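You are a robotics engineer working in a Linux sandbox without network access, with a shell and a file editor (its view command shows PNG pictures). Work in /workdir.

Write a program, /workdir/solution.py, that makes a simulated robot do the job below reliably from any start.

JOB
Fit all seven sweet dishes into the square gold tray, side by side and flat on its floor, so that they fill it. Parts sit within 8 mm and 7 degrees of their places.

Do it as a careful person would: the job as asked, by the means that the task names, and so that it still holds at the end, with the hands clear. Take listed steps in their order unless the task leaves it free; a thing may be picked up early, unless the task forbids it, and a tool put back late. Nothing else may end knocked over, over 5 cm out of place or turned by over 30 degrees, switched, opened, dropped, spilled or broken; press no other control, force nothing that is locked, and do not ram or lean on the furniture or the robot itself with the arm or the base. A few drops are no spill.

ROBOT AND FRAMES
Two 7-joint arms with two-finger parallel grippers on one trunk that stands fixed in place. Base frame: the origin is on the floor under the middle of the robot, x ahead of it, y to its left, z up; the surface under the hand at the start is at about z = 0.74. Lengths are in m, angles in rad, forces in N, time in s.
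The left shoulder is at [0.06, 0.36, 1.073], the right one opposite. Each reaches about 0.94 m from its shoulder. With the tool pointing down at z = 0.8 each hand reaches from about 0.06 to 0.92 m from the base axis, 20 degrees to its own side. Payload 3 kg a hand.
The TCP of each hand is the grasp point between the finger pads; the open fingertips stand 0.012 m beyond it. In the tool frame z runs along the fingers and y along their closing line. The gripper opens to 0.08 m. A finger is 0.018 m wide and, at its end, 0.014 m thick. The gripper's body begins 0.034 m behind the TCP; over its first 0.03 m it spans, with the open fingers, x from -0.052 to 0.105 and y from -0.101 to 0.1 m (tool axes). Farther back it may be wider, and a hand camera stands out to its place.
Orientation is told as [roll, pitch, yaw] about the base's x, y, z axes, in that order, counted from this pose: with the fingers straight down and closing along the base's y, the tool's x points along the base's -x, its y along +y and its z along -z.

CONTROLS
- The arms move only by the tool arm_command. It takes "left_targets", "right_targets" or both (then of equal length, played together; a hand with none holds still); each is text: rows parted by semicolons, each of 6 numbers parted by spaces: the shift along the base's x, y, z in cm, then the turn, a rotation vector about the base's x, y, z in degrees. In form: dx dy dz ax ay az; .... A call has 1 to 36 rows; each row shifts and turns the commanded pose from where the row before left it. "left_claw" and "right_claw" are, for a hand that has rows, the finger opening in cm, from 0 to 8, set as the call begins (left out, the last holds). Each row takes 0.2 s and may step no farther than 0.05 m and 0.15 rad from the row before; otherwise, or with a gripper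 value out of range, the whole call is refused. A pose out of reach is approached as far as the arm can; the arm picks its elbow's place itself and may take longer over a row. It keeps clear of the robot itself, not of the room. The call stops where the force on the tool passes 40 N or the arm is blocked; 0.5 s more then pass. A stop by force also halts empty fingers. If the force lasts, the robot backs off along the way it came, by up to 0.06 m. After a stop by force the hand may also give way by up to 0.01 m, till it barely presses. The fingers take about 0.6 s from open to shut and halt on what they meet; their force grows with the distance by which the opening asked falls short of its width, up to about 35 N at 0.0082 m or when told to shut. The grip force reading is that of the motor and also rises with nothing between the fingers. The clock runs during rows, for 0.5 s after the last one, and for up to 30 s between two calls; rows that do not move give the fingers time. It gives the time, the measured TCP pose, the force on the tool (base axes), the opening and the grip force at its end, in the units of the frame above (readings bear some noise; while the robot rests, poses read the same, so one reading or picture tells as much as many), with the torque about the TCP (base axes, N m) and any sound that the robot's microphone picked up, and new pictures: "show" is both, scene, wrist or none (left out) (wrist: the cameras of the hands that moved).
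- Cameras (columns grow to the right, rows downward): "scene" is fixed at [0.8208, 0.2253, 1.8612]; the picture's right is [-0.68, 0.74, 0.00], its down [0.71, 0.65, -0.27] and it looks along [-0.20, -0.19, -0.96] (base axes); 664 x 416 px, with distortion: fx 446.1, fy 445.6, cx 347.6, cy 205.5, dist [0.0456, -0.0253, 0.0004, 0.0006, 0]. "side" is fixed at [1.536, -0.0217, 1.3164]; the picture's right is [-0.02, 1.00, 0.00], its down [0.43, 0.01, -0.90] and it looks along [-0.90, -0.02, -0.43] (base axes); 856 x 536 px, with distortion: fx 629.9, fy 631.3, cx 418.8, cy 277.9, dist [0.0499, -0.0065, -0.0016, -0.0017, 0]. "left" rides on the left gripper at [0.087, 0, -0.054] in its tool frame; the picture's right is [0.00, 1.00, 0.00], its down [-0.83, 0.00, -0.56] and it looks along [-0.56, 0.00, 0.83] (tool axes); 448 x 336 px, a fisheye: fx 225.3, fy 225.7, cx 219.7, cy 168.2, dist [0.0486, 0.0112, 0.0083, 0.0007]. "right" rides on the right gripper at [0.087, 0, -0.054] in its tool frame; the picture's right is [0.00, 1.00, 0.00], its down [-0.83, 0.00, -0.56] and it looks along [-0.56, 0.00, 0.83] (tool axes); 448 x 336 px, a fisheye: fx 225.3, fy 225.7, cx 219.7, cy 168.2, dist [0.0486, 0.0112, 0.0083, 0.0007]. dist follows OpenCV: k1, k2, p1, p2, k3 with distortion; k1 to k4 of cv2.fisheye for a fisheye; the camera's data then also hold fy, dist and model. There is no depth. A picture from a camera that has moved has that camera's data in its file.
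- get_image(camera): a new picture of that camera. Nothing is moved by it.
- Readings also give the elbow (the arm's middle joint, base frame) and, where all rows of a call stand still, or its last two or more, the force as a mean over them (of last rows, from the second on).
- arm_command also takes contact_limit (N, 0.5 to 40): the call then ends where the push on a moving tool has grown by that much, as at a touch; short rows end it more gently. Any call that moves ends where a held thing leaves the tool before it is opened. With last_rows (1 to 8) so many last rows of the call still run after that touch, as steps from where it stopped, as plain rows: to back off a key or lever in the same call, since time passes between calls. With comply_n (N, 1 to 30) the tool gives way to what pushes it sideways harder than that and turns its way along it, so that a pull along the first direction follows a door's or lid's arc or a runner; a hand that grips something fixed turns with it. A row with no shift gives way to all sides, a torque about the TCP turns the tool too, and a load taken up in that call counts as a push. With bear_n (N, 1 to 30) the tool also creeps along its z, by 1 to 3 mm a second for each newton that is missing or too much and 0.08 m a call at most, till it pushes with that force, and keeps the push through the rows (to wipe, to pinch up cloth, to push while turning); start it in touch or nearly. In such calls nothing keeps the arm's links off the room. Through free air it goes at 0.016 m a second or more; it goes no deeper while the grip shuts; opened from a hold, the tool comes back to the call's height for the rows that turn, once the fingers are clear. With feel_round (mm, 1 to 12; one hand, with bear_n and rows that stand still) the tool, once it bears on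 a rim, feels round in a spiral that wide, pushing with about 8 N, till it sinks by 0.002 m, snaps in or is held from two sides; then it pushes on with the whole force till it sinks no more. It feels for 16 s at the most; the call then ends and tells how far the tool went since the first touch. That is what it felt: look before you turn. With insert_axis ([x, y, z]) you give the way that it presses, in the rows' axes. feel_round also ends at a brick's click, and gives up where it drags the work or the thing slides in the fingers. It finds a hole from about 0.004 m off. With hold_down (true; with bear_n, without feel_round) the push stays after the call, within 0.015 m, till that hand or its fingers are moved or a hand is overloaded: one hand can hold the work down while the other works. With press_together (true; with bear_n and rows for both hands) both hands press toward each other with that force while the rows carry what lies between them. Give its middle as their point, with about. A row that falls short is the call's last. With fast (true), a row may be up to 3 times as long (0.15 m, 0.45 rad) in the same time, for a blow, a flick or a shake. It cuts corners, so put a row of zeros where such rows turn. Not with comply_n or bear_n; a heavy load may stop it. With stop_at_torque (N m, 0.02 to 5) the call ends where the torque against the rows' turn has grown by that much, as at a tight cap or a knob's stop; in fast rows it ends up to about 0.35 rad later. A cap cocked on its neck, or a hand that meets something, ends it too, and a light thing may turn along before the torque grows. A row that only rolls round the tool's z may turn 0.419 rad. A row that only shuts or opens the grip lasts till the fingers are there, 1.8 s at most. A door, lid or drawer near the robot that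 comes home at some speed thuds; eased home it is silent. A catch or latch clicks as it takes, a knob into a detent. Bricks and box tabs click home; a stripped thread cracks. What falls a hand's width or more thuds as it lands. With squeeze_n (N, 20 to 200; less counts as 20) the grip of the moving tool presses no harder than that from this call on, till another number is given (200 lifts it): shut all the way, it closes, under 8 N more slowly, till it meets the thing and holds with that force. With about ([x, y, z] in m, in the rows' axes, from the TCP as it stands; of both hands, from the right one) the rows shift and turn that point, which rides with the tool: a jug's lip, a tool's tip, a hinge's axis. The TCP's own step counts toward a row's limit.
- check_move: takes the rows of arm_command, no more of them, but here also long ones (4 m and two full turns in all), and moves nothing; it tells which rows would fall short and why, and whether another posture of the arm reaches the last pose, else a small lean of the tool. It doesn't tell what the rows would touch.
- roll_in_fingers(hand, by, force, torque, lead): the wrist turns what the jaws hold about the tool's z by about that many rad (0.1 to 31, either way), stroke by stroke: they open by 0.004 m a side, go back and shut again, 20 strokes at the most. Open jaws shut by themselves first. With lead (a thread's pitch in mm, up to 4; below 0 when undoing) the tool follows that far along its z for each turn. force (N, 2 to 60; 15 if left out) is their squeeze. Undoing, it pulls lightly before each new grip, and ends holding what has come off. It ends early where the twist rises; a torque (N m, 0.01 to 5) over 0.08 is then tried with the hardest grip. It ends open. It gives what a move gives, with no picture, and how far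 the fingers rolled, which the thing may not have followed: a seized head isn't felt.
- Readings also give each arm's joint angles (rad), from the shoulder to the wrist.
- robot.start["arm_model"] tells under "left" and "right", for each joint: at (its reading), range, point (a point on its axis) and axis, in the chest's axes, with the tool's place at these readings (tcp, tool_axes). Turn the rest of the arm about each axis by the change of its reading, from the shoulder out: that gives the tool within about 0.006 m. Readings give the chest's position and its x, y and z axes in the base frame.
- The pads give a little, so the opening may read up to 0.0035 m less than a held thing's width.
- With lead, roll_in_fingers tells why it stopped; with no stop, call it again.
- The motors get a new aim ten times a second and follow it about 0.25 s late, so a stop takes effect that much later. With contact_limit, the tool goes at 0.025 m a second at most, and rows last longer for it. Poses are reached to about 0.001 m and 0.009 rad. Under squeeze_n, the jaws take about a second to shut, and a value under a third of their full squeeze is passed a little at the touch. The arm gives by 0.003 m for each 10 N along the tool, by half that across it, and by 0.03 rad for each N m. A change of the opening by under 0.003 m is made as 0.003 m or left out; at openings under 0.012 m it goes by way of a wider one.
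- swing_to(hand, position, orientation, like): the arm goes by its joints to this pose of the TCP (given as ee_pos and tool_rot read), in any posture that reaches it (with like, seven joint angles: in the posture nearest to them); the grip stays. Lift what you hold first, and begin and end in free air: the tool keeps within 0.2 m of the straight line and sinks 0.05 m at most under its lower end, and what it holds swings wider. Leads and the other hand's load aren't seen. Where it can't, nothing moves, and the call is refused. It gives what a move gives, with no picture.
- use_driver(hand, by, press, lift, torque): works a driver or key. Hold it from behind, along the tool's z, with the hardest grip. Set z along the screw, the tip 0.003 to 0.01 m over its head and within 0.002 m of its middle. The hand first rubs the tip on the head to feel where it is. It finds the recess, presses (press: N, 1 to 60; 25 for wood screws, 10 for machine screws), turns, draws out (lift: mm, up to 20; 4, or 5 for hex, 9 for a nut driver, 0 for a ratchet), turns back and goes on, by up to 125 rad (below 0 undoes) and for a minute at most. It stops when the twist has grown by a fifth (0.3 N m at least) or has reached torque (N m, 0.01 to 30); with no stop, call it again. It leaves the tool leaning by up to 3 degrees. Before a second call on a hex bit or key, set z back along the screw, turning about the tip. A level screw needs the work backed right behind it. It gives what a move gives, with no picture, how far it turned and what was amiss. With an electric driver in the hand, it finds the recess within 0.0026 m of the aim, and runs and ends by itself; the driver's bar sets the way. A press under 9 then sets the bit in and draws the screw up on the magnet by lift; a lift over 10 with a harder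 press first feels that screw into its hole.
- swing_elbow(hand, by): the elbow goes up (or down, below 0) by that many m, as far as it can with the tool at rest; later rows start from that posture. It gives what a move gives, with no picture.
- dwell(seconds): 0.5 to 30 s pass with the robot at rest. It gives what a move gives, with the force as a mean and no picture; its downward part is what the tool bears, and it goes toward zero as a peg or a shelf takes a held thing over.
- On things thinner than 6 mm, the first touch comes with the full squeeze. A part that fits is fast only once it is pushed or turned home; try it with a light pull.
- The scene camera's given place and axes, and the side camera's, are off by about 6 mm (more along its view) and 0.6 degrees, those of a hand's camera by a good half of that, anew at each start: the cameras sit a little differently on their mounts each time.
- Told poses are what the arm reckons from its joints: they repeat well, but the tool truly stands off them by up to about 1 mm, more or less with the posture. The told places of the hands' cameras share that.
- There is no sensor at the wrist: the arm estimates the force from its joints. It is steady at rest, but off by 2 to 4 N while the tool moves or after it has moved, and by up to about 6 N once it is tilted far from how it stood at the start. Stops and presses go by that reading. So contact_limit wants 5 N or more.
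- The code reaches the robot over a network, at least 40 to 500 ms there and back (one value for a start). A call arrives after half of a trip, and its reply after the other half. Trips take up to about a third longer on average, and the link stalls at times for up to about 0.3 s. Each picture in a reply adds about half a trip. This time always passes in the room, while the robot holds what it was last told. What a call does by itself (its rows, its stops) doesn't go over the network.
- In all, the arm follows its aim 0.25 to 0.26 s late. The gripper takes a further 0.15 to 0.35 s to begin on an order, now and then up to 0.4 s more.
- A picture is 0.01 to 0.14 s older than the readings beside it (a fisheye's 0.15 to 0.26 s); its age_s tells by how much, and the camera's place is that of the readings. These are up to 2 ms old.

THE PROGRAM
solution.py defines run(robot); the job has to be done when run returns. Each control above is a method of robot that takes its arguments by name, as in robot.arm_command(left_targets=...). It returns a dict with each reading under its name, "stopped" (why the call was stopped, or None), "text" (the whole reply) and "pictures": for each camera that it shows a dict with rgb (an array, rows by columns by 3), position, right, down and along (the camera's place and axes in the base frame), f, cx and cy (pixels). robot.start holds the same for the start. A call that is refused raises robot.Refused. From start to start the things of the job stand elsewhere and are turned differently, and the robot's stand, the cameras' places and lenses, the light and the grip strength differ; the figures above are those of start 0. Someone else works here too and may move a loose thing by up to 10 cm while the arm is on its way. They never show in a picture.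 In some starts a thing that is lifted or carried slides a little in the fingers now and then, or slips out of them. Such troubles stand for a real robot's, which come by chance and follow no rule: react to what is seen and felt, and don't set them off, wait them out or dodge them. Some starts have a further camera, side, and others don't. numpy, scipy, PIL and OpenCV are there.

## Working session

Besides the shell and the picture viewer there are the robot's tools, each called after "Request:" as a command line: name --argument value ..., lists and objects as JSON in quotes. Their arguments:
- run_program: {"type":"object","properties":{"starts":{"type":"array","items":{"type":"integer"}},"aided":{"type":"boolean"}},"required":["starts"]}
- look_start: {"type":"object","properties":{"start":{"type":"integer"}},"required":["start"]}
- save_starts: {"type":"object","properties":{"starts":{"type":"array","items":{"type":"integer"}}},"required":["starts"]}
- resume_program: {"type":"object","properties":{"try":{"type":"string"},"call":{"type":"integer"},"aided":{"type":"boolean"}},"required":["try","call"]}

Start 0 reads:
t: 0.0
left_ee_pos: [0.499, 0.1814, 0.9977]
left_tool_rot: [0.0, 0.002, 0.001]
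left_wrist_force: [0.0, 0.0, 0.0]
left_torque: [0.0, 0.0, 0.0]
left_width: 0.08
left_grasp_force: 0.0
left_joint angles: [0.293, -0.122, 0.093, 2.414, 0.016, 0.85, 0.375]
left_elbow: [0.0991, 0.3398, 1.3969]
right_ee_pos: [0.5874, -0.2926, 1.0599]
right_tool_rot: [0.0, 0.0, 0.002]
right_wrist_force: [0.0, 0.0, 0.0]
right_torque: [0.0, 0.0, 0.0]
right_width: 0.08
right_grasp_force: 0.1
right_joint angles: [0.096, -0.037, 0.03, 2.142, 0.002, 1.035, 0.126]
right_elbow: [0.1309, -0.351, 1.3919]
chest position: [-0.0001, 0.0001, 1.0729]
chest axes: [[1.0, 0.0004, 0.0], [-0.0004, 1.0, 0.0], [0.0, 0.0, 1.0]]
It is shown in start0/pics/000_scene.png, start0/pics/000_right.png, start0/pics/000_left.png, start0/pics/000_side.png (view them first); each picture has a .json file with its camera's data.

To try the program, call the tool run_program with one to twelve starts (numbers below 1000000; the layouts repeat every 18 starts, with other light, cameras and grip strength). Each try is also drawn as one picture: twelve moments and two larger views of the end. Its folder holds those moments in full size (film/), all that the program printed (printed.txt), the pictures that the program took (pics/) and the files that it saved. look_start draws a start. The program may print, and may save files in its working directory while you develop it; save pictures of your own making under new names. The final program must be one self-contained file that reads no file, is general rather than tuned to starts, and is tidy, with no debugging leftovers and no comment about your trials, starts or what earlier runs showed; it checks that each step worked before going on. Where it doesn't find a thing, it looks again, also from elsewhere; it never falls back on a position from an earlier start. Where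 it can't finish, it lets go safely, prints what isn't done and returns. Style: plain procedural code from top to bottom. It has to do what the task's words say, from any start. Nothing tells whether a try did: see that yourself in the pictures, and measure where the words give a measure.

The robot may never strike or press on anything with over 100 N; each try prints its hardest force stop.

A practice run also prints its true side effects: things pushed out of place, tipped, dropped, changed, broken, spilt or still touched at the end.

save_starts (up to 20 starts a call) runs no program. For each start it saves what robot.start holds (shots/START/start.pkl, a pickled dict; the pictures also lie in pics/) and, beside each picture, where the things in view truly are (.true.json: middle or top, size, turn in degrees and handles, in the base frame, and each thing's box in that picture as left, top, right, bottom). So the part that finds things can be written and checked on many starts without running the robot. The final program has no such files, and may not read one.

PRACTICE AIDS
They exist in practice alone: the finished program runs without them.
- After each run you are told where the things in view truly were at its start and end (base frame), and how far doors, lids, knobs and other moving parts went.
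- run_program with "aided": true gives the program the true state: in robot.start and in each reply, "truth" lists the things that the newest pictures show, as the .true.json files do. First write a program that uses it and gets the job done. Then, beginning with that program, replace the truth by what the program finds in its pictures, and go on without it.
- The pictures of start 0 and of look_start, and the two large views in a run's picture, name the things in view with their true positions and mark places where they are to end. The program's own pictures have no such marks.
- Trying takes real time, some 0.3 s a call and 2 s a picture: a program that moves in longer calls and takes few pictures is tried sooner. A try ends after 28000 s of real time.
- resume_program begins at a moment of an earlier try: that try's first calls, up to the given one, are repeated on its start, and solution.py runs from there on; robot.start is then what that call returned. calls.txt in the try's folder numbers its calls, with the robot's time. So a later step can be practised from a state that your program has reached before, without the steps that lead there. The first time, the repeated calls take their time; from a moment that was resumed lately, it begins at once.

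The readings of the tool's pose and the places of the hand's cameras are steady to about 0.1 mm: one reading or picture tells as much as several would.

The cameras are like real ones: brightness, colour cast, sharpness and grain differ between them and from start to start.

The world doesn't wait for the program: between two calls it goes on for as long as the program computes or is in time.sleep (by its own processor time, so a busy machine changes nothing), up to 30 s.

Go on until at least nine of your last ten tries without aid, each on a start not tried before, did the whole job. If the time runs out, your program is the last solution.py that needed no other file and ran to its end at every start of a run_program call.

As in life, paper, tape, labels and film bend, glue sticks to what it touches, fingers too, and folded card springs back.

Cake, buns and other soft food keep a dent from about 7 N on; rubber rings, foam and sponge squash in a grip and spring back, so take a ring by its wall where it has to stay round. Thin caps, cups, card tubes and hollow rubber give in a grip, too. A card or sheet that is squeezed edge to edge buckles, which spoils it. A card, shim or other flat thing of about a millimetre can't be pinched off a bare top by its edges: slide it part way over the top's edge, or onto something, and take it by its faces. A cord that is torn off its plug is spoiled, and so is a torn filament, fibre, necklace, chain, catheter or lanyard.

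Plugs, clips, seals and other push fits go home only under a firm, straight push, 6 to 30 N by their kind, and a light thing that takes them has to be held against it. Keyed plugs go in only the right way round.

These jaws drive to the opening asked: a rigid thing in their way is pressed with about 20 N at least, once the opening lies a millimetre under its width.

```bash
cd /workdir; ls -laR . | head -60; nproc; free -g; python3 -c "import numpy, scipy, cv2, PIL; print(numpy.__version__, scipy.__version__, cv2.__version__, PIL.__version__)"; python3 --version; pip list 2>/dev/null
```

```text
.:
total 16
drwxr-xr-x  4 agent agent 4096 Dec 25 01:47 .
drwxr-xr-x 22 root  root  4096 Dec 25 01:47 ..
drwxr-xr-x  2 agent agent 4096 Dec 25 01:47 pics
drwxr-xr-x  3 agent agent 4096 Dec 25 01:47 start0

./pics:
total 8
drwxr-xr-x 2 agent agent 4096 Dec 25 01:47 .
drwxr-xr-x 4 agent agent 4096 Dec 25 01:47 ..

./start0:
total 12
drwxr-xr-x 3 agent agent 4096 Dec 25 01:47 .
drwxr-xr-x 4 agent agent 4096 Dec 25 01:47 ..
drwxr-xr-x 2 agent agent 4096 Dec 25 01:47 pics

./start0/pics:
total 1320
drwxr-xr-x 2 agent agent   4096 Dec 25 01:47 .
drwxr-xr-x 3 agent agent   4096 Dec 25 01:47 ..
-rw-r--r-- 1 agent agent    271 Jan  1  1970 000_left.json
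-rw-r--r-- 1 agent agent 179862 Jan  1  1970 000_left.png
-rw-r--r-- 1 agent agent    271 Jan  1  1970 000_right.json
-rw-r--r-- 1 agent agent 179010 Jan  1  1970 000_right.png
-rw-r--r-- 1 agent agent    276 Jan  1  1970 000_scene.json
-rw-r--r-- 1 agent agent 425696 Jan  1  1970 000_scene.png
-rw-r--r-- 1 agent agent    278 Jan  1  1970 000_side.json
-rw-r--r-- 1 agent agent 536579 Jan  1  1970 000_side.png
2
               total        used        free      shared  buff/cache   available
Mem:               3           0           3           0           0           3
Swap:              0           0           0
2.3.5 1.16.1 4.12.0 12.3.0
Python 3.13.15
```

View /workdir/start0/pics/000_scene.png

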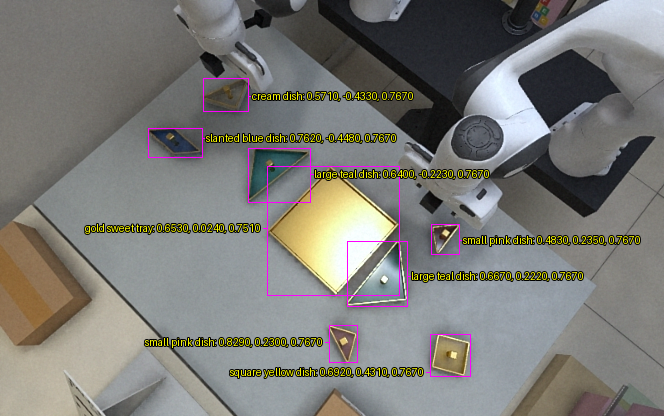

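View /workdir/start0/pics/000_side.png

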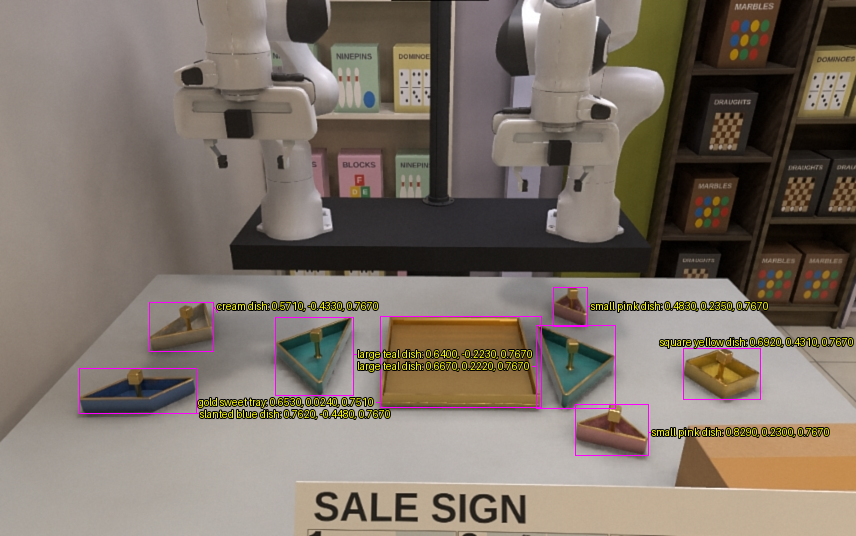

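View /workdir/start0/pics/000_left.png

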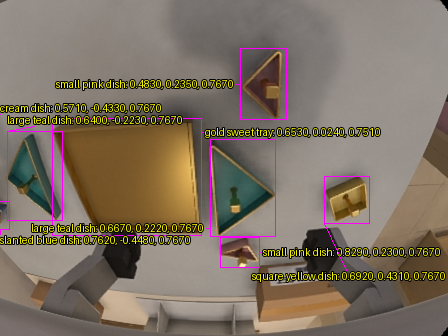

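View /workdir/start0/pics/000_right.png

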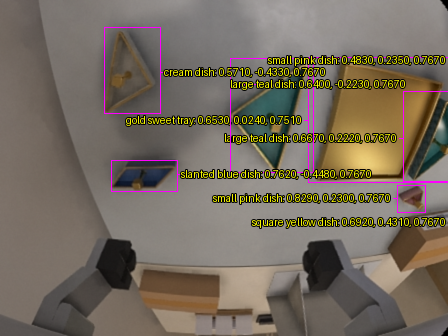

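Request:
save_starts --starts '[0,1,2,3,4,5,6,7,8,9,10,11,12,13,14,15,16,17]'

```text
shots/0: start.pkl, pics/000_scene.true.json, pics/000_right.true.json, pics/000_left.true.json, pics/000_side.true.json
shots/1: start.pkl, pics/000_scene.true.json, pics/000_right.true.json, pics/000_left.true.json, pics/000_side.true.json
shots/2: start.pkl, pics/000_scene.true.json, pics/000_right.true.json, pics/000_left.true.json, pics/000_side.true.json
shots/3: start.pkl, pics/000_scene.true.json, pics/000_right.true.json, pics/000_left.true.json, pics/000_side.true.json
shots/4: start.pkl, pics/000_scene.true.json, pics/000_right.true.json, pics/000_left.true.json, pics/000_side.true.json
shots/5: start.pkl, pics/000_scene.true.json, pics/000_right.true.json, pics/000_left.true.json, pics/000_side.true.json
shots/6: start.pkl, pics/000_scene.true.json, pics/000_right.true.json, pics/000_left.true.json, pics/000_side.true.json
shots/7: start.pkl, pics/000_scene.true.json, pics/000_right.true.json, pics/000_left.true.json, pics/000_side.true.json
shots/8: start.pkl, pics/000_scene.true.json, pics/000_right.true.json, pics/000_left.true.json, pics/000_side.true.json
shots/9: start.pkl, pics/000_scene.true.json, pics/000_right.true.json, pics/000_left.true.json, pics/000_side.true.json
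shots/10: start.pkl, pics/000_scene.true.json, pics/000_right.true.json, pics/000_left.true.json, pics/000_side.true.json
shots/11: start.pkl, pics/000_scene.true.json, pics/000_right.true.json, pics/000_left.true.json, pics/000_side.true.json
shots/12: start.pkl, pics/000_scene.true.json, pics/000_right.true.json, pics/000_left.true.json, pics/000_side.true.json
shots/13: start.pkl, pics/000_scene.true.json, pics/000_right.true.json, pics/000_left.true.json, pics/000_side.true.json
shots/14: start.pkl, pics/000_scene.true.json, pics/000_right.true.json, pics/000_left.true.json, pics/000_side.true.json
shots/15: start.pkl, pics/000_scene.true.json, pics/000_right.true.json, pics/000_left.true.json, pics/000_side.true.json
shots/16: start.pkl, pics/000_scene.true.json, pics/000_right.true.json, pics/000_left.true.json, pics/000_side.true.json
shots/17: start.pkl, pics/000_scene.true.json, pics/000_right.true.json, pics/000_left.true.json, pics/000_side.true.json
```

```bash
cd /workdir; cat start0/pics/*.json; ls -R shots | head -40
```

```text
{"position": [0.4127, 0.1811, 1.0511], "right": [-0.0023, 1.0, -0.0003], "down": [0.8277, 0.0021, 0.5612], "along": [0.5612, 0.0011, -0.8277], "f": 225.3, "cx": 219.7, "cy": 168.2, "fy": 225.7, "dist": [0.0486, 0.0112, 0.0083, 0.0007], "model": "fisheye", "age_s": 0.246}{"position": [0.5009, -0.2927, 1.1133], "right": [-0.0015, 1.0, -0.0004], "down": [0.8267, 0.0015, 0.5626], "along": [0.5626, 0.0006, -0.8267], "f": 225.3, "cx": 219.7, "cy": 168.2, "fy": 225.7, "dist": [0.0486, 0.0112, 0.0083, 0.0007], "model": "fisheye", "age_s": 0.24}{"position": [0.8208, 0.2253, 1.8612], "right": [-0.6762, 0.7367, 0.0], "down": [0.7085, 0.6502, -0.2743], "along": [-0.2021, -0.1855, -0.9616], "f": 446.1, "cx": 347.6, "cy": 205.5, "fy": 445.6, "dist":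 [0.0456, -0.0253, 0.0004, 0.0006, 0], "model": "radial", "age_s": 0.098}{"position": [1.536, -0.0217, 1.3164], "right": [-0.0192, 0.9998, 0.0], "down": [0.4346, 0.0083, -0.9006], "along": [-0.9004, -0.0173, -0.4346], "f": 629.9, "cx": 418.8, "cy": 277.9, "fy": 631.3, "dist": [0.0499, -0.0065, -0.0016, -0.0017, 0], "model": "radial", "age_s": 0.128}shots:
0
1
10
11
12
13
14
15
16
17
2
3
4
5
6
7
8
9

shots/0:
pics
start.pkl

shots/0/pics:
000_left.json
000_left.png
000_left.true.json
000_right.json
000_right.png
000_right.true.json
000_scene.json
000_scene.png
000_scene.true.json
000_side.json
000_side.png
000_side.true.json

shots/1:
pics
```

```bash
cd /workdir; cat shots/0/pics/000_scene.true.json; echo; python3 -c "
import pickle, numpy as np
s=pickle.load(open('shots/0/start.pkl','rb'))
for k,v in s.items():
    if k=='pictures':
        for c,p in v.items(): print(c,{a:(b.shape if hasattr(b,'shape') and b.ndim==3 else b) for a,b in p.items()})
    else: print(repr(k),':',v)
"
```

```text
{"time_s": 0.0, "things": [{"name": "gold sweet tray", "centre": [0.653, 0.024, 0.751], "size": [0.234, 0.234, 0.022], "yaw": -90.0, "tilt": 0, "foot_top_z": [0.74, 0.762], "box": [267, 166, 399, 295]}, {"name": "large teal dish", "centre": [0.667, 0.222, 0.767], "size": [0.201, 0.106, 0.054], "yaw": 2.0, "tilt": 0, "foot_top_z": [0.74, 0.794], "box": [347, 241, 407, 306]}, {"name": "large teal dish", "centre": [0.64, -0.223, 0.767], "size": [0.201, 0.106, 0.054], "yaw": 173.0, "tilt": 0, "foot_top_z": [0.74, 0.794], "box": [248, 148, 310, 202]}, {"name": "cream dish", "centre": [0.571, -0.433, 0.767], "size": [0.136, 0.074, 0.054], "yaw": -20.0, "tilt": 0, "foot_top_z": [0.74, 0.794], "box": [203, 78, 248, 111]}, {"name": "slanted blue dish", "centre": [0.762, -0.448, 0.767], "size":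 [0.146, 0.053, 0.054], "yaw": 92.0, "tilt": 0, "foot_top_z": [0.74, 0.794], "box": [148, 128, 202, 157]}, {"name": "small pink dish", "centre": [0.829, 0.23, 0.767], "size": [0.091, 0.051, 0.054], "yaw": 71.0, "tilt": 0, "foot_top_z": [0.74, 0.794], "box": [329, 325, 357, 362]}, {"name": "square yellow dish", "centre": [0.692, 0.431, 0.767], "size": [0.076, 0.076, 0.054], "yaw": -62.0, "tilt": 0, "foot_top_z": [0.74, 0.794], "box": [430, 334, 470, 376]}, {"name": "small pink dish", "centre": [0.483, 0.235, 0.767], "size": [0.091, 0.051, 0.054], "yaw": -177.0, "tilt": 0, "foot_top_z": [0.74, 0.794], "box": [431, 224, 459, 254]}]}
'stopped' : None
'text' : t: 0.0
left_ee_pos: [0.499, 0.1814, 0.9977]
left_tool_rot: [0.0, 0.002, 0.001]
left_wrist_force: [0.0, 0.0, 0.0]
left_torque: [0.0, 0.0, 0.0]
left_width: 0.08
left_grasp_force: 0.0
left_joint angles: [0.293, -0.122, 0.093, 2.414, 0.016, 0.85, 0.375]
left_elbow: [0.0991, 0.3398, 1.3969]
right_ee_pos: [0.5874, -0.2926, 1.0599]
right_tool_rot: [0.0, 0.0, 0.002]
right_wrist_force: [0.0, 0.0, 0.0]
right_torque: [0.0, 0.0, 0.0]
right_width: 0.08
right_grasp_force: 0.1
right_joint angles: [0.096, -0.037, 0.03, 2.142, 0.002, 1.035, 0.126]
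right_elbow: [0.1309, -0.351, 1.3919]
chest position: [-0.0001, 0.0001, 1.0729]
chest axes: [[1.0, 0.0004, 0.0], [-0.0004, 1.0, 0.0], [0.0, 0.0, 1.0]]
't' : 0.0
'left_ee_pos' : [0.499, 0.1814, 0.9977]
'left_tool_rot' : [0.0, 0.002, 0.001]
'left_wrist_force' : [0.0, 0.0, 0.0]
'left_torque' : [0.0, 0.0, 0.0]
'left_width' : 0.08
'left_grasp_force' : 0.0
'left_joint angles' : [0.293, -0.122, 0.093, 2.414, 0.016, 0.85, 0.375]
'left_elbow' : [0.0991, 0.3398, 1.3969]
'right_ee_pos' : [0.5874, -0.2926, 1.0599]
'right_tool_rot' : [0.0, 0.0, 0.002]
'right_wrist_force' : [0.0, 0.0, 0.0]
'right_torque' : [0.0, 0.0, 0.0]
'right_width' : 0.08
'right_grasp_force' : 0.1
'right_joint angles' : [0.096, -0.037, 0.03, 2.142, 0.002, 1.035, 0.126]
'right_elbow' : [0.1309, -0.351, 1.3919]
'chest position' : [-0.0001, 0.0001, 1.0729]
'chest axes' : [[1.0, 0.0004, 0.0], [-0.0004, 1.0, 0.0], [0.0, 0.0, 1.0]]
scene {'position': array([0.8208, 0.2253, 1.8612]), 'right': array([-0.6762,  0.7367,  0.    ]), 'down': array([ 0.7085,  0.6502, -0.2743]), 'along': array([-0.2021, -0.1855, -0.9616]), 'f': 446.1, 'cx': 347.6, 'cy': 205.5, 'fy': 445.6, 'dist': array([ 0.0456, -0.0253,  0.0004,  0.0006,  0.    ]), 'model': 'radial', 'age_s': 0.098, 'rgb': (416, 664, 3)}
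right {'position': array([ 0.5009, -0.2927,  1.1133]), 'right': array([-1.5e-03,  1.0e+00, -4.0e-04]), 'down': array([0.8267, 0.0015, 0.5626]), 'along': array([ 5.626e-01,  6.000e-04, -8.267e-01]), 'f': 225.3, 'cx': 219.7, 'cy': 168.2, 'fy': 225.7, 'dist': array([0.0486, 0.0112, 0.0083, 0.0007]), 'model': 'fisheye', 'age_s': 0.24, 'rgb': (336, 448, 3)}
left {'position': array([0.4127, 0.1811, 1.0511]), 'right': array([-2.3e-03,  1.0e+00, -3.0e-04]), 'down': array([0.8277, 0.0021, 0.5612]), 'along': array([ 0.5612,  0.0011, -0.8277]), 'f': 225.3, 'cx': 219.7, 'cy': 168.2, 'fy': 225.7, 'dist': array([0.0486, 0.0112, 0.0083, 0.0007]), 'model': 'fisheye', 'age_s': 0.246, 'rgb': (336, 448, 3)}
side {'position': array([ 1.536 , -0.0217,  1.3164]), 'right': array([-0.0192,  0.9998,  0.    ]), 'down': array([ 0.4346,  0.0083, -0.9006]), 'along': array([-0.9004, -0.0173, -0.4346]), 'f': 629.9, 'cx': 418.8, 'cy': 277.9, 'fy': 631.3, 'dist': array([ 0.0499, -0.0065, -0.0016, -0.0017,  0.    ]), 'model': 'radial', 'age_s': 0.128, 'rgb': (536, 856, 3)}
'arm_model' : {'left': {'at': [0.29391, -0.1213, 0.0918, 2.41362, 0.01588, 0.85015, 0.37559], 'range': [[-2.86234, 2.86234], [-1.72788, 1.72788], [-2.86234, 2.86234], [0.10472, 3.03687], [-2.86234, 2.86234], [-0.57596, 3.12414], [-3.64774, 2.07694]], 'point': [[0.06, 0.36, 0.0], [0.06, 0.36, 0.0], [0.0234, 0.3711, 0.3137], [0.0992, 0.3402, 0.3236], [0.4177, 0.2135, 0.1318], [0.4177, 0.2135, 0.1318], [0.4994, 0.1812, 0.0247]], 'axis': [[0.0, 0.0, -1.0], [0.2897, 0.9571, 0.0], [0.1159, -0.0351, -0.9926], [0.3756, 0.9267, 0.0111], [-0.6984, 0.2751, 0.6608], [0.3659, 0.9307, -0.0008], [0.0013, 0.0003, 1.0]], 'slides': [False, False, False, False, False, False, False], 'tcp': [0.4993, 0.1812, -0.0753], 'tool_axes': [[-1.0, -0.0011, 0.0013],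 [-0.0011, 1.0, -0.0003], [-0.0013, -0.0003, -1.0]]}, 'right': {'at': [0.09617, -0.03613, 0.03054, 2.14187, 0.00087, 1.03533, 0.12584], 'range': [[-2.86234, 2.86234], [-1.72788, 1.72788], [-2.86234, 2.86234], [0.10472, 3.03687], [-2.86234, 2.86234], [-0.57596, 3.12414], [-3.64774, 2.07694]], 'point': [[0.06, -0.36, 0.0], [0.06, -0.36, 0.0], [0.0487, -0.3611, 0.3158], [0.1304, -0.3507, 0.3188], [0.4999, -0.3037, 0.1939], [0.4999, -0.3037, 0.1939], [0.5872, -0.2927, 0.087]], 'axis': [[0.0, 0.0, 1.0], [-0.0961, 0.9954, 0.0], [-0.0359, -0.0035, 0.9994], [-0.1264, 0.992, -0.0011], [0.8534, 0.1082, -0.5099], [-0.126, 0.992, -0.0003], [0.0005, -0.0003, -1.0]], 'slides': [False, False, False, False, False, False, False], 'tcp': [0.5873, -0.2927, -0.013], 'tool_axes': [[-1.0, -0.0005, -0.0005], [-0.0005, 1.0, -0.0003], [0.0005, -0.0003, -1.0]]}}
```

```bash
cd /workdir; mkdir -p dev view; cat > dev/mont.py <<'E'
import pickle, numpy as np, cv2
S=[pickle.load(open(f'shots/{i}/start.pkl','rb')) for i in range(18)]
for k in range(3):
    ims=[cv2.resize(S[i]['pictures']['scene']['rgb'],(664,416)) for i in range(6*k,6*k+6)]
    m=np.vstack([np.hstack(ims[2*r:2*r+2]) for r in range(3)])
    cv2.imwrite(f'view/scene{k}.png',m[:,:,::-1])
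for i,s in enumerate(S):
    p=s['pictures']['scene']; print(i,p['rgb'].shape,p['position'],p['along'],p['f'],p['dist'],list(s['pictures']), s['left_ee_pos'], s['right_ee_pos'])
E
python3 dev/mont.py
```

```text
0 (416, 664, 3) [0.8208 0.2253 1.8612] [-0.2021 -0.1855 -0.9616] 446.1 [ 0.0456 -0.0253  0.0004  0.0006  0.    ] ['scene', 'right', 'left', 'side'] [0.499, 0.1814, 0.9977] [0.5874, -0.2926, 1.0599]
1 (416, 664, 3) [0.6041 0.3653 1.8196] [-0.02   -0.2678 -0.9633] 373.7 [ 0.0456 -0.0253  0.0004  0.0006  0.    ] ['scene', 'right', 'left', 'side'] [0.5292, 0.2535, 0.9978] [0.6179, -0.235, 0.9957]
2 (416, 664, 3) [ 0.9474 -0.1178  1.8233] [-0.2533  0.1444 -0.9566] 448.2 [ 0.0456 -0.0253  0.0004  0.0006  0.    ] ['scene', 'right', 'left', 'side'] [0.5737, 0.2839, 1.0505] [0.5442, -0.1855, 0.9906]
3 (416, 664, 3) [0.9056 0.2952 2.1602] [-0.2581 -0.1571 -0.9533] 571.3 [ 0.0456 -0.0253  0.0004  0.0006  0.    ] ['scene', 'right', 'left', 'side'] [0.476, 0.2199, 1.0661] [0.4867, -0.2549, 1.0193]
4 (416, 664, 3) [0.9413 0.1054 1.8023] [-0.3835 -0.1126 -0.9166] 506.2 [ 0.0456 -0.0253  0.0004  0.0006  0.    ] ['scene', 'right', 'left', 'side'] [0.5966, 0.2048, 1.0819] [0.5696, -0.3409, 1.0376]
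5 (416, 664, 3) [0.7452 0.4114 1.7913] [-0.239  -0.2406 -0.9407] 386.7 [ 0.0456 -0.0253  0.0004  0.0006  0.    ] ['scene', 'right', 'left', 'side'] [0.444, 0.2735, 1.0329] [0.6619, -0.2041, 1.0305]
6 (416, 664, 3) [0.7696 0.1187 2.2576] [-0.1563 -0.0023 -0.9877] 571.3 [ 0.0456 -0.0253  0.0004  0.0006  0.    ] ['scene', 'right', 'left', 'side'] [0.4646, 0.3069, 1.0817] [0.5371, -0.1459, 1.063]
7 (416, 664, 3) [0.9726 0.0252 1.8596] [-0.303   0.0412 -0.9521] 571.3 [ 0.0456 -0.0253  0.0004  0.0006  0.    ] ['scene', 'right', 'left', 'side'] [0.5696, 0.3409, 1.0219] [0.5242, -0.2075, 1.083]
8 (416, 664, 3) [0.9728 0.0636 1.8735] [-0.372  -0.0515 -0.9268] 519.9 [ 0.0456 -0.0253  0.0004  0.0006  0.    ] ['scene', 'right', 'left', 'side'] [0.5004, 0.2271, 1.0207] [0.5517, -0.2842, 0.9909]
9 (416, 664, 3) [ 0.743  -0.1189  2.2614] [-0.1076  0.0887 -0.9902] 487.9 [ 0.0456 -0.0253  0.0004  0.0006  0.    ] ['scene', 'right', 'left', 'side'] [0.4609, 0.2283, 1.0641] [0.6149, -0.2135, 1.0123]
10 (416, 664, 3) [0.7454 0.0543 1.9311] [-0.1966 -0.0874 -0.9766] 499.7 [ 0.0456 -0.0253  0.0004  0.0006  0.    ] ['scene', 'right', 'left', 'side'] [0.6331, 0.13, 1.0348] [0.4745, -0.339, 1.035]
11 (416, 664, 3) [ 1.1089 -0.1188  2.1407] [-0.3429  0.0986 -0.9342] 571.3 [ 0.0456 -0.0253  0.0004  0.0006  0.    ] ['scene', 'right', 'left', 'side'] [0.5597, 0.24, 1.069] [0.5253, -0.2657, 1.0002]
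12 (416, 664, 3) [0.8702 0.3736 2.1964] [-0.1976 -0.1611 -0.9669] 571.3 [ 0.0456 -0.0253  0.0004  0.0006  0.    ] ['scene', 'right', 'left', 'side'] [0.6315, 0.256, 1.0294] [0.5842, -0.1963, 1.0673]
13 (416, 664, 3) [0.6264 0.1484 1.8706] [-0.0158 -0.1304 -0.9913] 347.3 [ 0.0456 -0.0253  0.0004  0.0006  0.    ] ['scene', 'right', 'left', 'side'] [0.5242, 0.2485, 1.0278] [0.5909, -0.2726, 1.0148]
14 (416, 664, 3) [1.046  0.1555 2.1831] [-0.3206 -0.0982 -0.9421] 571.3 [ 0.0456 -0.0253  0.0004  0.0006  0.    ] ['scene', 'right', 'left', 'side'] [0.4937, 0.1747, 1.004] [0.5595, -0.2154, 1.0114]
15 (416, 664, 3) [0.8392 0.2116 1.8354] [-0.3138 -0.1541 -0.9369] 509.3 [ 0.0456 -0.0253  0.0004  0.0006  0.    ] ['scene', 'right', 'left', 'side'] [0.5196, 0.1651, 1.0572] [0.5946, -0.2394, 1.0734]
16 (416, 664, 3) [0.8945 0.1648 1.8167] [-0.3005 -0.0949 -0.9491] 553.3 [ 0.0456 -0.0253  0.0004  0.0006  0.    ] ['scene', 'right', 'left', 'side'] [0.5448, 0.1876, 1.0409] [0.5704, -0.2165, 1.0296]
17 (416, 664, 3) [0.9319 0.0085 1.8373] [-0.2617  0.0673 -0.9628] 491.6 [ 0.0456 -0.0253  0.0004  0.0006  0.    ] ['scene', 'right', 'left', 'side'] [0.5962, 0.3353, 1.0848] [0.5735, -0.1551, 1.0123]
```

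View /workdir/view/scene0.png

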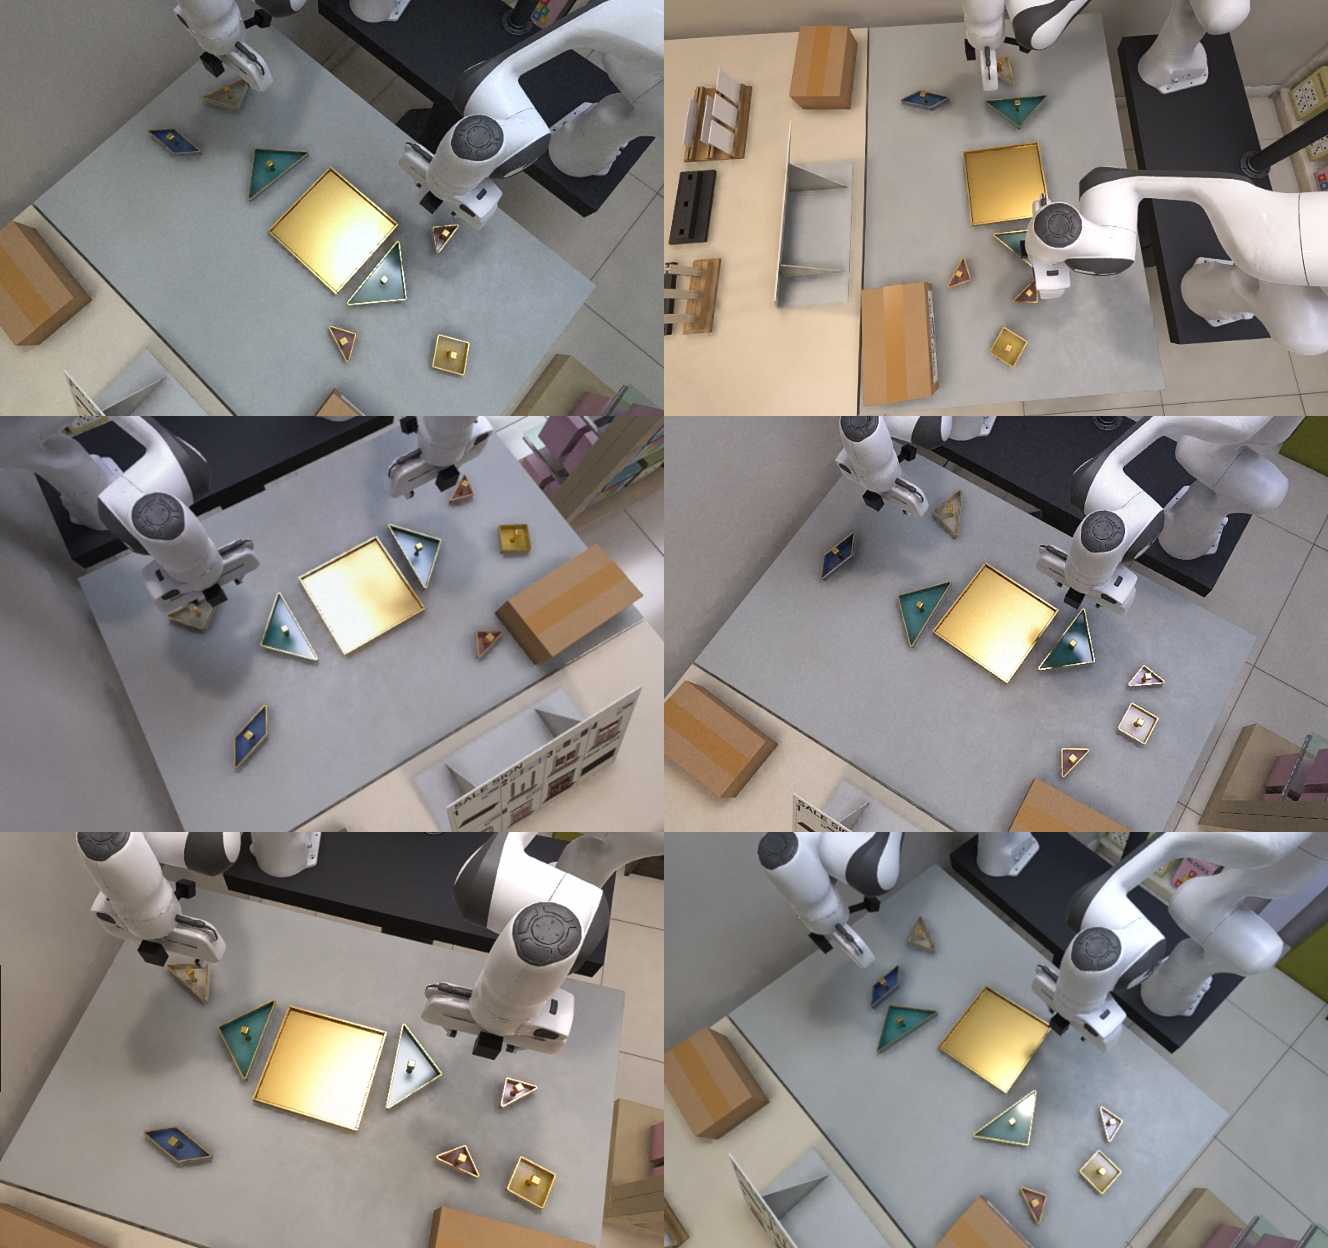

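View /workdir/view/scene1.png

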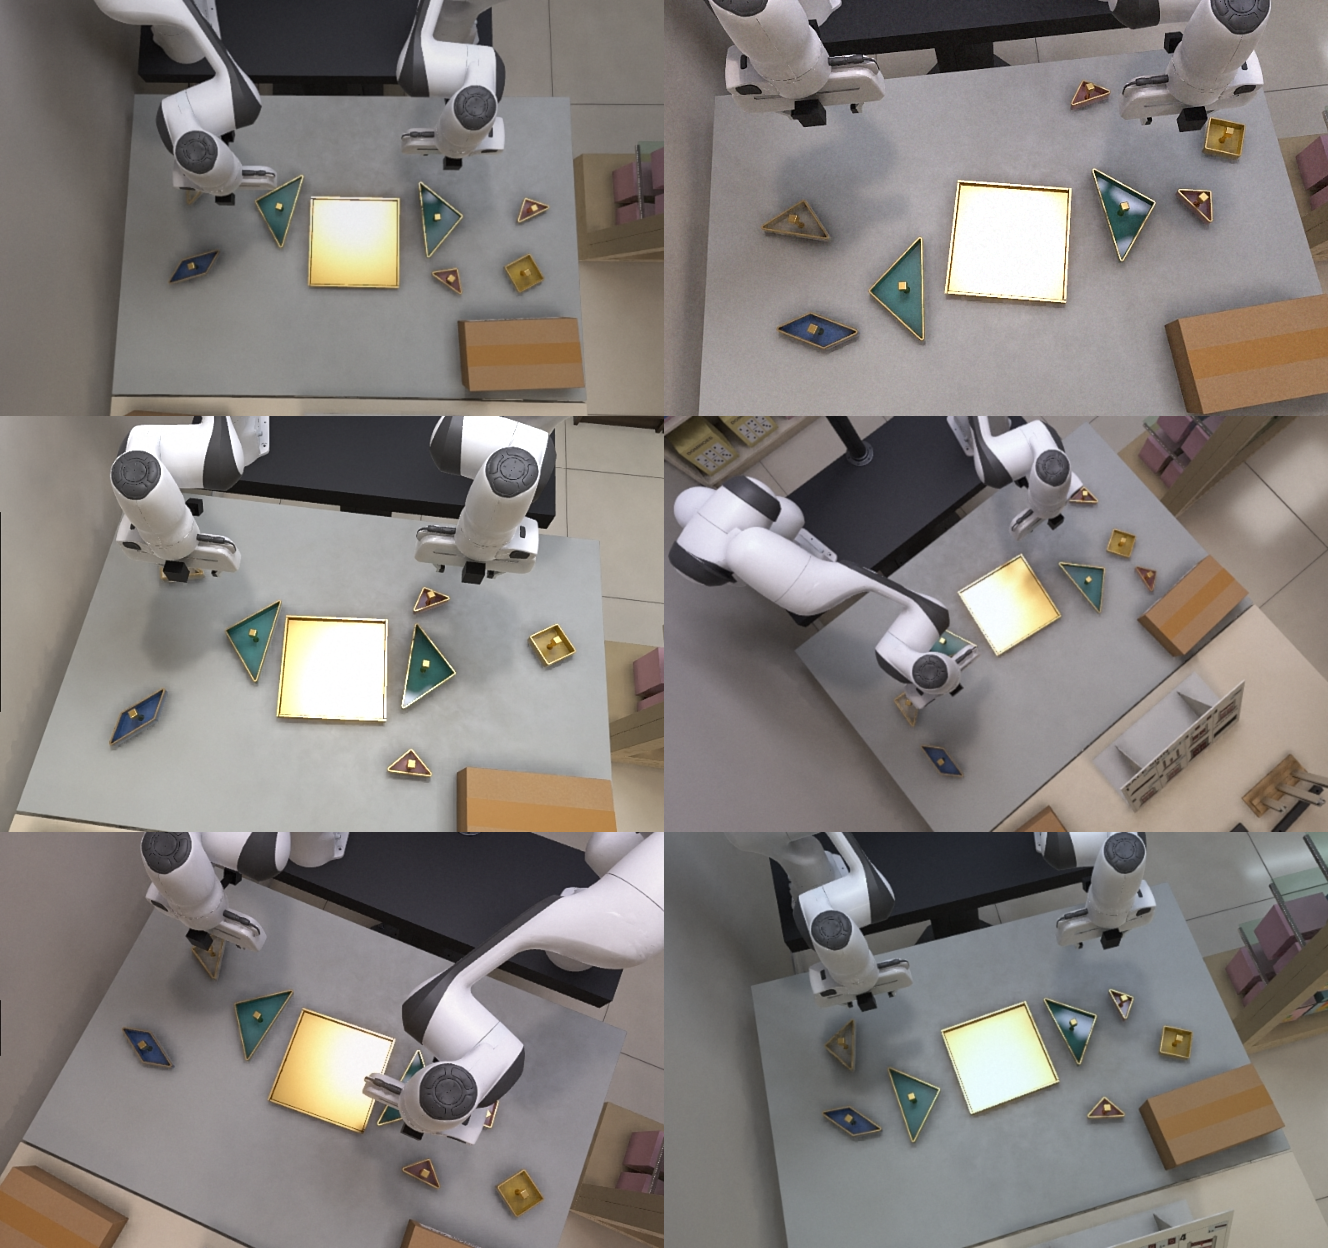

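View /workdir/view/scene2.png

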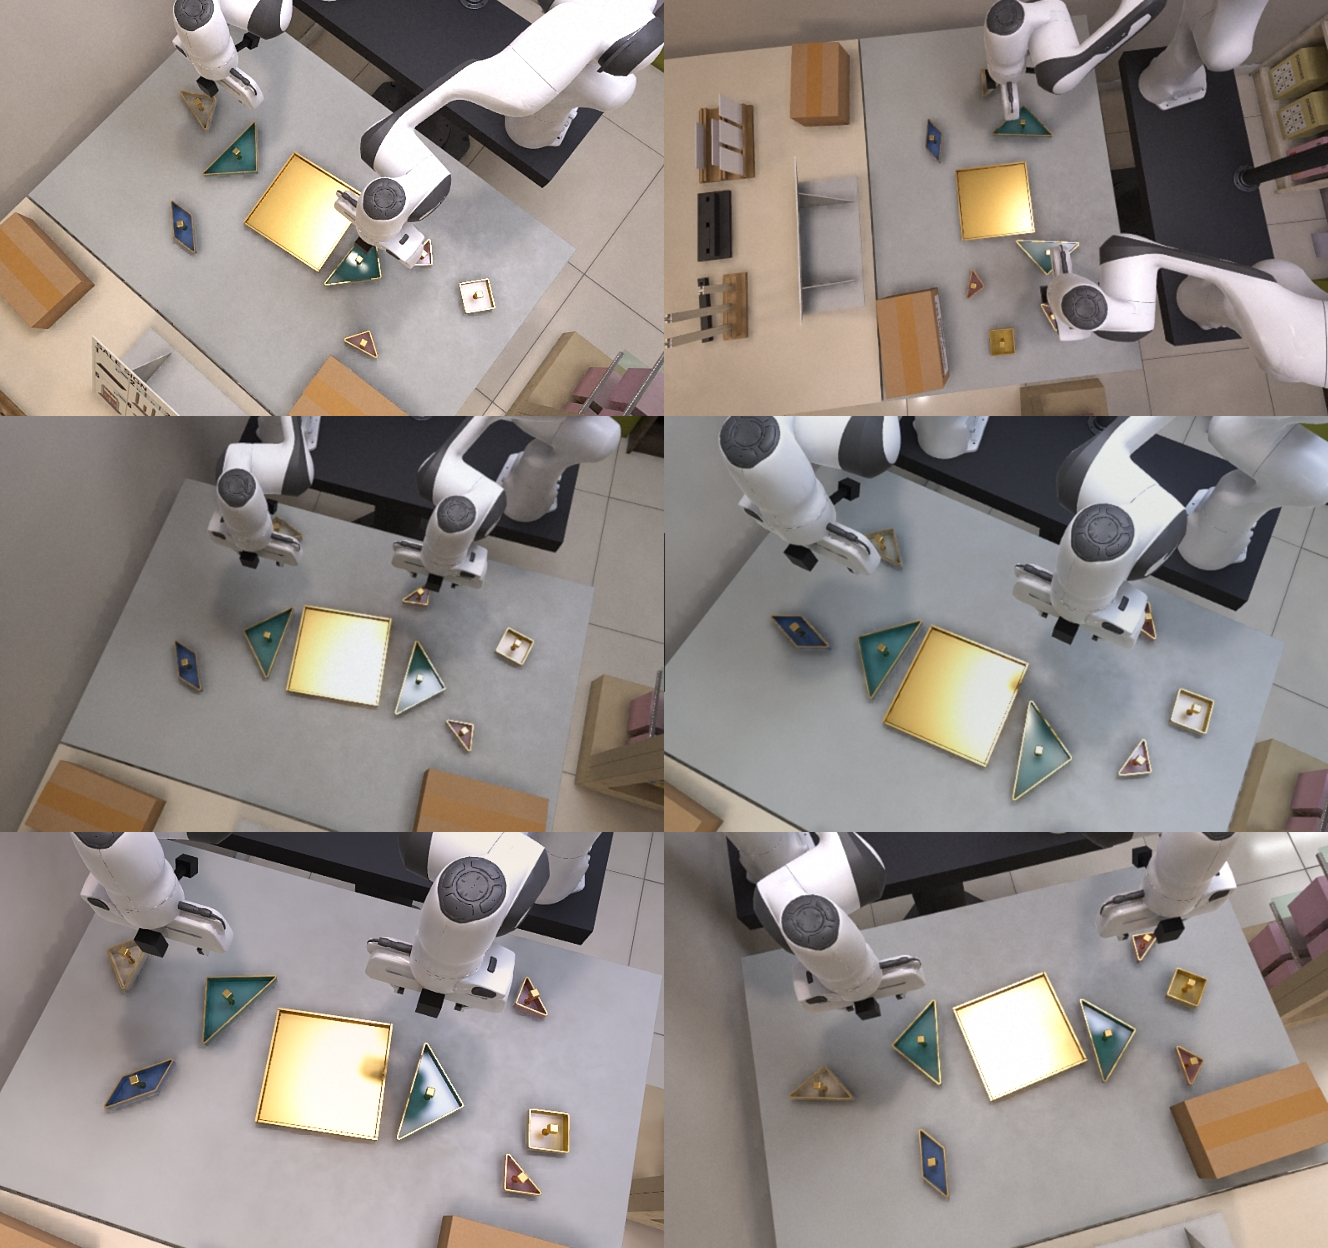

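```bash
cd /workdir; python3 -c "
import json
for i in range(18):
    th={}
    for c in ['scene','side','left','right']:
        for t in json.load(open(f'shots/{i}/pics/000_{c}.true.json'))['things']:
            th[(t['name'],tuple(t['centre']))]=t
    print(i,len(th),len(json.load(open(f'shots/{i}/pics/000_scene.true.json'))['things']))
    print('   '+' | '.join(f\"{t['name'].split()[-2][:4]} {t['centre'][0]:.2f},{t['centre'][1]:.2f} {t['yaw']:.0f} {t['size'][0]*1000:.0f}x{t['size'][1]*1000:.0f}\" for t in th.values()), set((tuple(t['foot_top_z'])) for t in th.values()))
"
```

```text
0 8 8
   swee 0.65,0.02 -90 234x234 | teal 0.67,0.22 2 201x106 | teal 0.64,-0.22 173 201x106 | crea 0.57,-0.43 -20 136x74 | blue 0.76,-0.45 92 146x53 | pink 0.83,0.23 71 91x51 | yell 0.69,0.43 -62 76x76 | pink 0.48,0.23 -177 91x51 {(0.74, 0.762), (0.74, 0.794)}
1 8 8
   swee 0.60,0.00 94 234x234 | teal 0.54,0.20 2 201x106 | teal 0.54,-0.23 2 201x106 | crea 0.58,-0.40 142 136x74 | blue 0.83,-0.30 -18 146x53 | pink 0.74,0.27 60 91x51 | yell 0.62,0.46 145 76x76 | pink 0.55,0.34 40 91x51 {(0.74, 0.762), (0.74, 0.794)}
2 8 8
   swee 0.62,0.11 -89 234x234 | teal 0.59,0.31 -3 201x106 | teal 0.62,-0.12 -179 201x106 | crea 0.47,-0.27 -93 136x74 | blue 0.80,-0.28 -71 146x53 | pink 0.87,0.31 106 91x51 | yell 0.69,0.54 -28 76x76 | pink 0.50,0.50 -58 91x51 {(0.74, 0.762), (0.74, 0.794)}
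3 8 8
   swee 0.54,0.05 176 234x234 | teal 0.50,0.27 -6 201x106 | teal 0.61,-0.15 -177 201x106 | crea 0.34,-0.23 -152 136x74 | blue 0.60,-0.40 -16 146x53 | pink 0.74,0.38 165 91x51 | yell 0.58,0.48 0 76x76 | pink 0.47,0.44 126 91x51 {(0.74, 0.762), (0.74, 0.794)}
4 8 8
   swee 0.61,-0.07 -90 234x234 | teal 0.56,0.13 4 201x106 | teal 0.59,-0.27 -179 201x106 | crea 0.47,-0.43 64 136x74 | blue 0.85,-0.30 70 146x53 | pink 0.71,0.26 82 91x51 | yell 0.72,0.40 -102 76x76 | pink 0.54,0.34 134 91x51 {(0.74, 0.762), (0.74, 0.794)}
5 8 8
   swee 0.52,0.11 11 234x234 | teal 0.65,0.33 -9 201x106 | teal 0.68,-0.13 173 201x106 | crea 0.46,-0.30 -111 136x74 | blue 0.64,-0.24 2 146x53 | pink 0.74,0.49 73 91x51 | yell 0.58,0.55 90 76x76 | pink 0.47,0.49 55 91x51 {(0.74, 0.762), (0.74, 0.794)}
6 8 8
   swee 0.63,0.11 -1 234x234 | teal 0.56,0.34 6 201x106 | teal 0.54,-0.10 165 201x106 | crea 0.46,-0.31 139 136x74 | blue 0.70,-0.30 -73 146x53 | pink 0.71,0.36 55 91x51 | yell 0.70,0.55 28 76x76 | pink 0.53,0.57 116 91x51 {(0.74, 0.762), (0.74, 0.794)}
7 8 8
   swee 0.68,0.06 -101 234x234 | teal 0.64,0.30 7 201x106 | teal 0.75,-0.17 177 201x106 | crea 0.58,-0.36 74 136x74 | blue 0.81,-0.33 -117 146x53 | pink 0.64,0.45 35 91x51 | yell 0.51,0.53 69 76x76 | pink 0.37,0.26 103 91x51 {(0.74, 0.762), (0.74, 0.794)}
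8 8 8
   swee 0.64,-0.00 -85 234x234 | teal 0.62,0.21 -4 201x106 | teal 0.59,-0.21 175 201x106 | crea 0.45,-0.42 -119 136x74 | blue 0.81,-0.40 -49 146x53 | pink 0.82,0.18 91 91x51 | yell 0.52,0.47 123 76x76 | pink 0.44,0.19 118 91x51 {(0.74, 0.762), (0.74, 0.794)}
9 8 8
   swee 0.54,0.05 82 234x234 | teal 0.64,0.30 -2 201x106 | teal 0.50,-0.19 -157 201x106 | crea 0.57,-0.38 132 136x74 | blue 0.77,-0.40 178 146x53 | pink 0.75,0.45 -9 91x51 | yell 0.61,0.45 32 76x76 | pink 0.41,0.47 47 91x51 {(0.74, 0.762), (0.74, 0.794)}
10 9 9
   swee 0.59,-0.06 -176 234x234 | teal 0.57,0.15 -6 201x106 | teal 0.55,-0.29 173 201x106 | crea 0.45,-0.46 -165 136x74 | blue 0.72,-0.48 -121 146x53 | pink 0.72,0.22 87 91x51 | yell 0.68,0.43 145 76x76 | pink 0.55,0.30 -41 91x51 | set 0.90,0.37 -87 270x160 {(0.74, 0.762), (0.74, 0.794), (0.74, 0.84)}
11 8 8
   swee 0.65,-0.01 -85 234x234 | teal 0.63,0.21 9 201x106 | teal 0.70,-0.23 5 201x106 | crea 0.51,-0.40 168 136x74 | blue 0.72,-0.40 40 146x53 | pink 0.85,0.20 76 91x51 | yell 0.74,0.43 151 76x76 | pink 0.60,0.34 8 91x51 {(0.74, 0.762), (0.74, 0.794)}
12 8 8
   swee 0.64,0.05 -174 234x234 | teal 0.66,0.26 2 201x106 | teal 0.64,-0.17 -2 201x106 | crea 0.59,-0.36 73 136x74 | blue 0.87,-0.17 -131 146x53 | pink 0.80,0.37 102 91x51 | yell 0.54,0.52 -41 76x76 | pink 0.54,0.36 -3 91x51 {(0.74, 0.762), (0.74, 0.794)}
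13 8 8
   swee 0.67,-0.02 -90 234x234 | teal 0.52,0.18 -9 201x106 | teal 0.54,-0.28 172 201x106 | crea 0.64,-0.45 -139 136x74 | blue 0.84,-0.25 -100 146x53 | pink 0.75,0.24 74 91x51 | yell 0.69,0.42 -92 76x76 | pink 0.52,0.35 114 91x51 {(0.74, 0.762), (0.74, 0.794)}
14 8 8
   swee 0.66,-0.00 -83 234x234 | teal 0.67,0.23 0 201x106 | teal 0.67,-0.21 179 201x106 | crea 0.36,-0.28 113 136x74 | blue 0.80,-0.37 -150 146x53 | pink 0.76,0.35 52 91x51 | yell 0.51,0.42 167 76x76 | pink 0.45,0.16 -37 91x51 {(0.74, 0.762), (0.74, 0.794)}
15 8 8
   swee 0.65,-0.00 94 234x234 | teal 0.68,0.22 16 201x106 | teal 0.64,-0.20 178 201x106 | crea 0.41,-0.33 87 136x74 | blue 0.69,-0.38 71 146x53 | pink 0.62,0.40 -13 91x51 | yell 0.47,0.46 -175 76x76 | pink 0.33,0.29 -149 91x51 {(0.74, 0.762), (0.74, 0.794)}
16 8 8
   swee 0.64,0.04 99 234x234 | teal 0.62,0.26 0 201x106 | teal 0.55,-0.20 154 201x106 | crea 0.53,-0.43 178 136x74 | blue 0.77,-0.29 -52 146x53 | pink 0.73,0.44 -125 91x51 | yell 0.62,0.48 -170 76x76 | pink 0.37,0.39 -142 91x51 {(0.74, 0.762), (0.74, 0.794)}
17 8 8
   swee 0.63,0.10 -82 234x234 | teal 0.69,0.31 -2 201x106 | teal 0.60,-0.13 171 201x106 | crea 0.63,-0.35 74 136x74 | blue 0.86,-0.15 -7 146x53 | pink 0.80,0.46 -1 91x51 | yell 0.62,0.51 142 76x76 | pink 0.49,0.44 130 91x51 {(0.74, 0.762), (0.74, 0.794)}
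```

```bash
cd /workdir; cat > dev/z.py <<'E'
import pickle, numpy as np, cv2
s=pickle.load(open('shots/0/start.pkl','rb'))
im=s['pictures']['side']['rgb'][270:470,60:780]
a=cv2.resize(im[:,:360],None,fx=4,fy=4,interpolation=cv2.INTER_CUBIC); b=cv2.resize(im[:,360:],None,fx=4,fy=4,interpolation=cv2.INTER_CUBIC)
cv2.imwrite('view/z.png',np.vstack([a,b])[:,:,::-1])
s=pickle.load(open('shots/7/start.pkl','rb'))
im=s['pictures']['scene']['rgb'][60:370,80:610]
cv2.imwrite('view/z2.png',cv2.resize(im,None,fx=3,fy=3,interpolation=cv2.INTER_CUBIC)[:,:,::-1])
E
python3 dev/z.py
```

```text
(no output)
```

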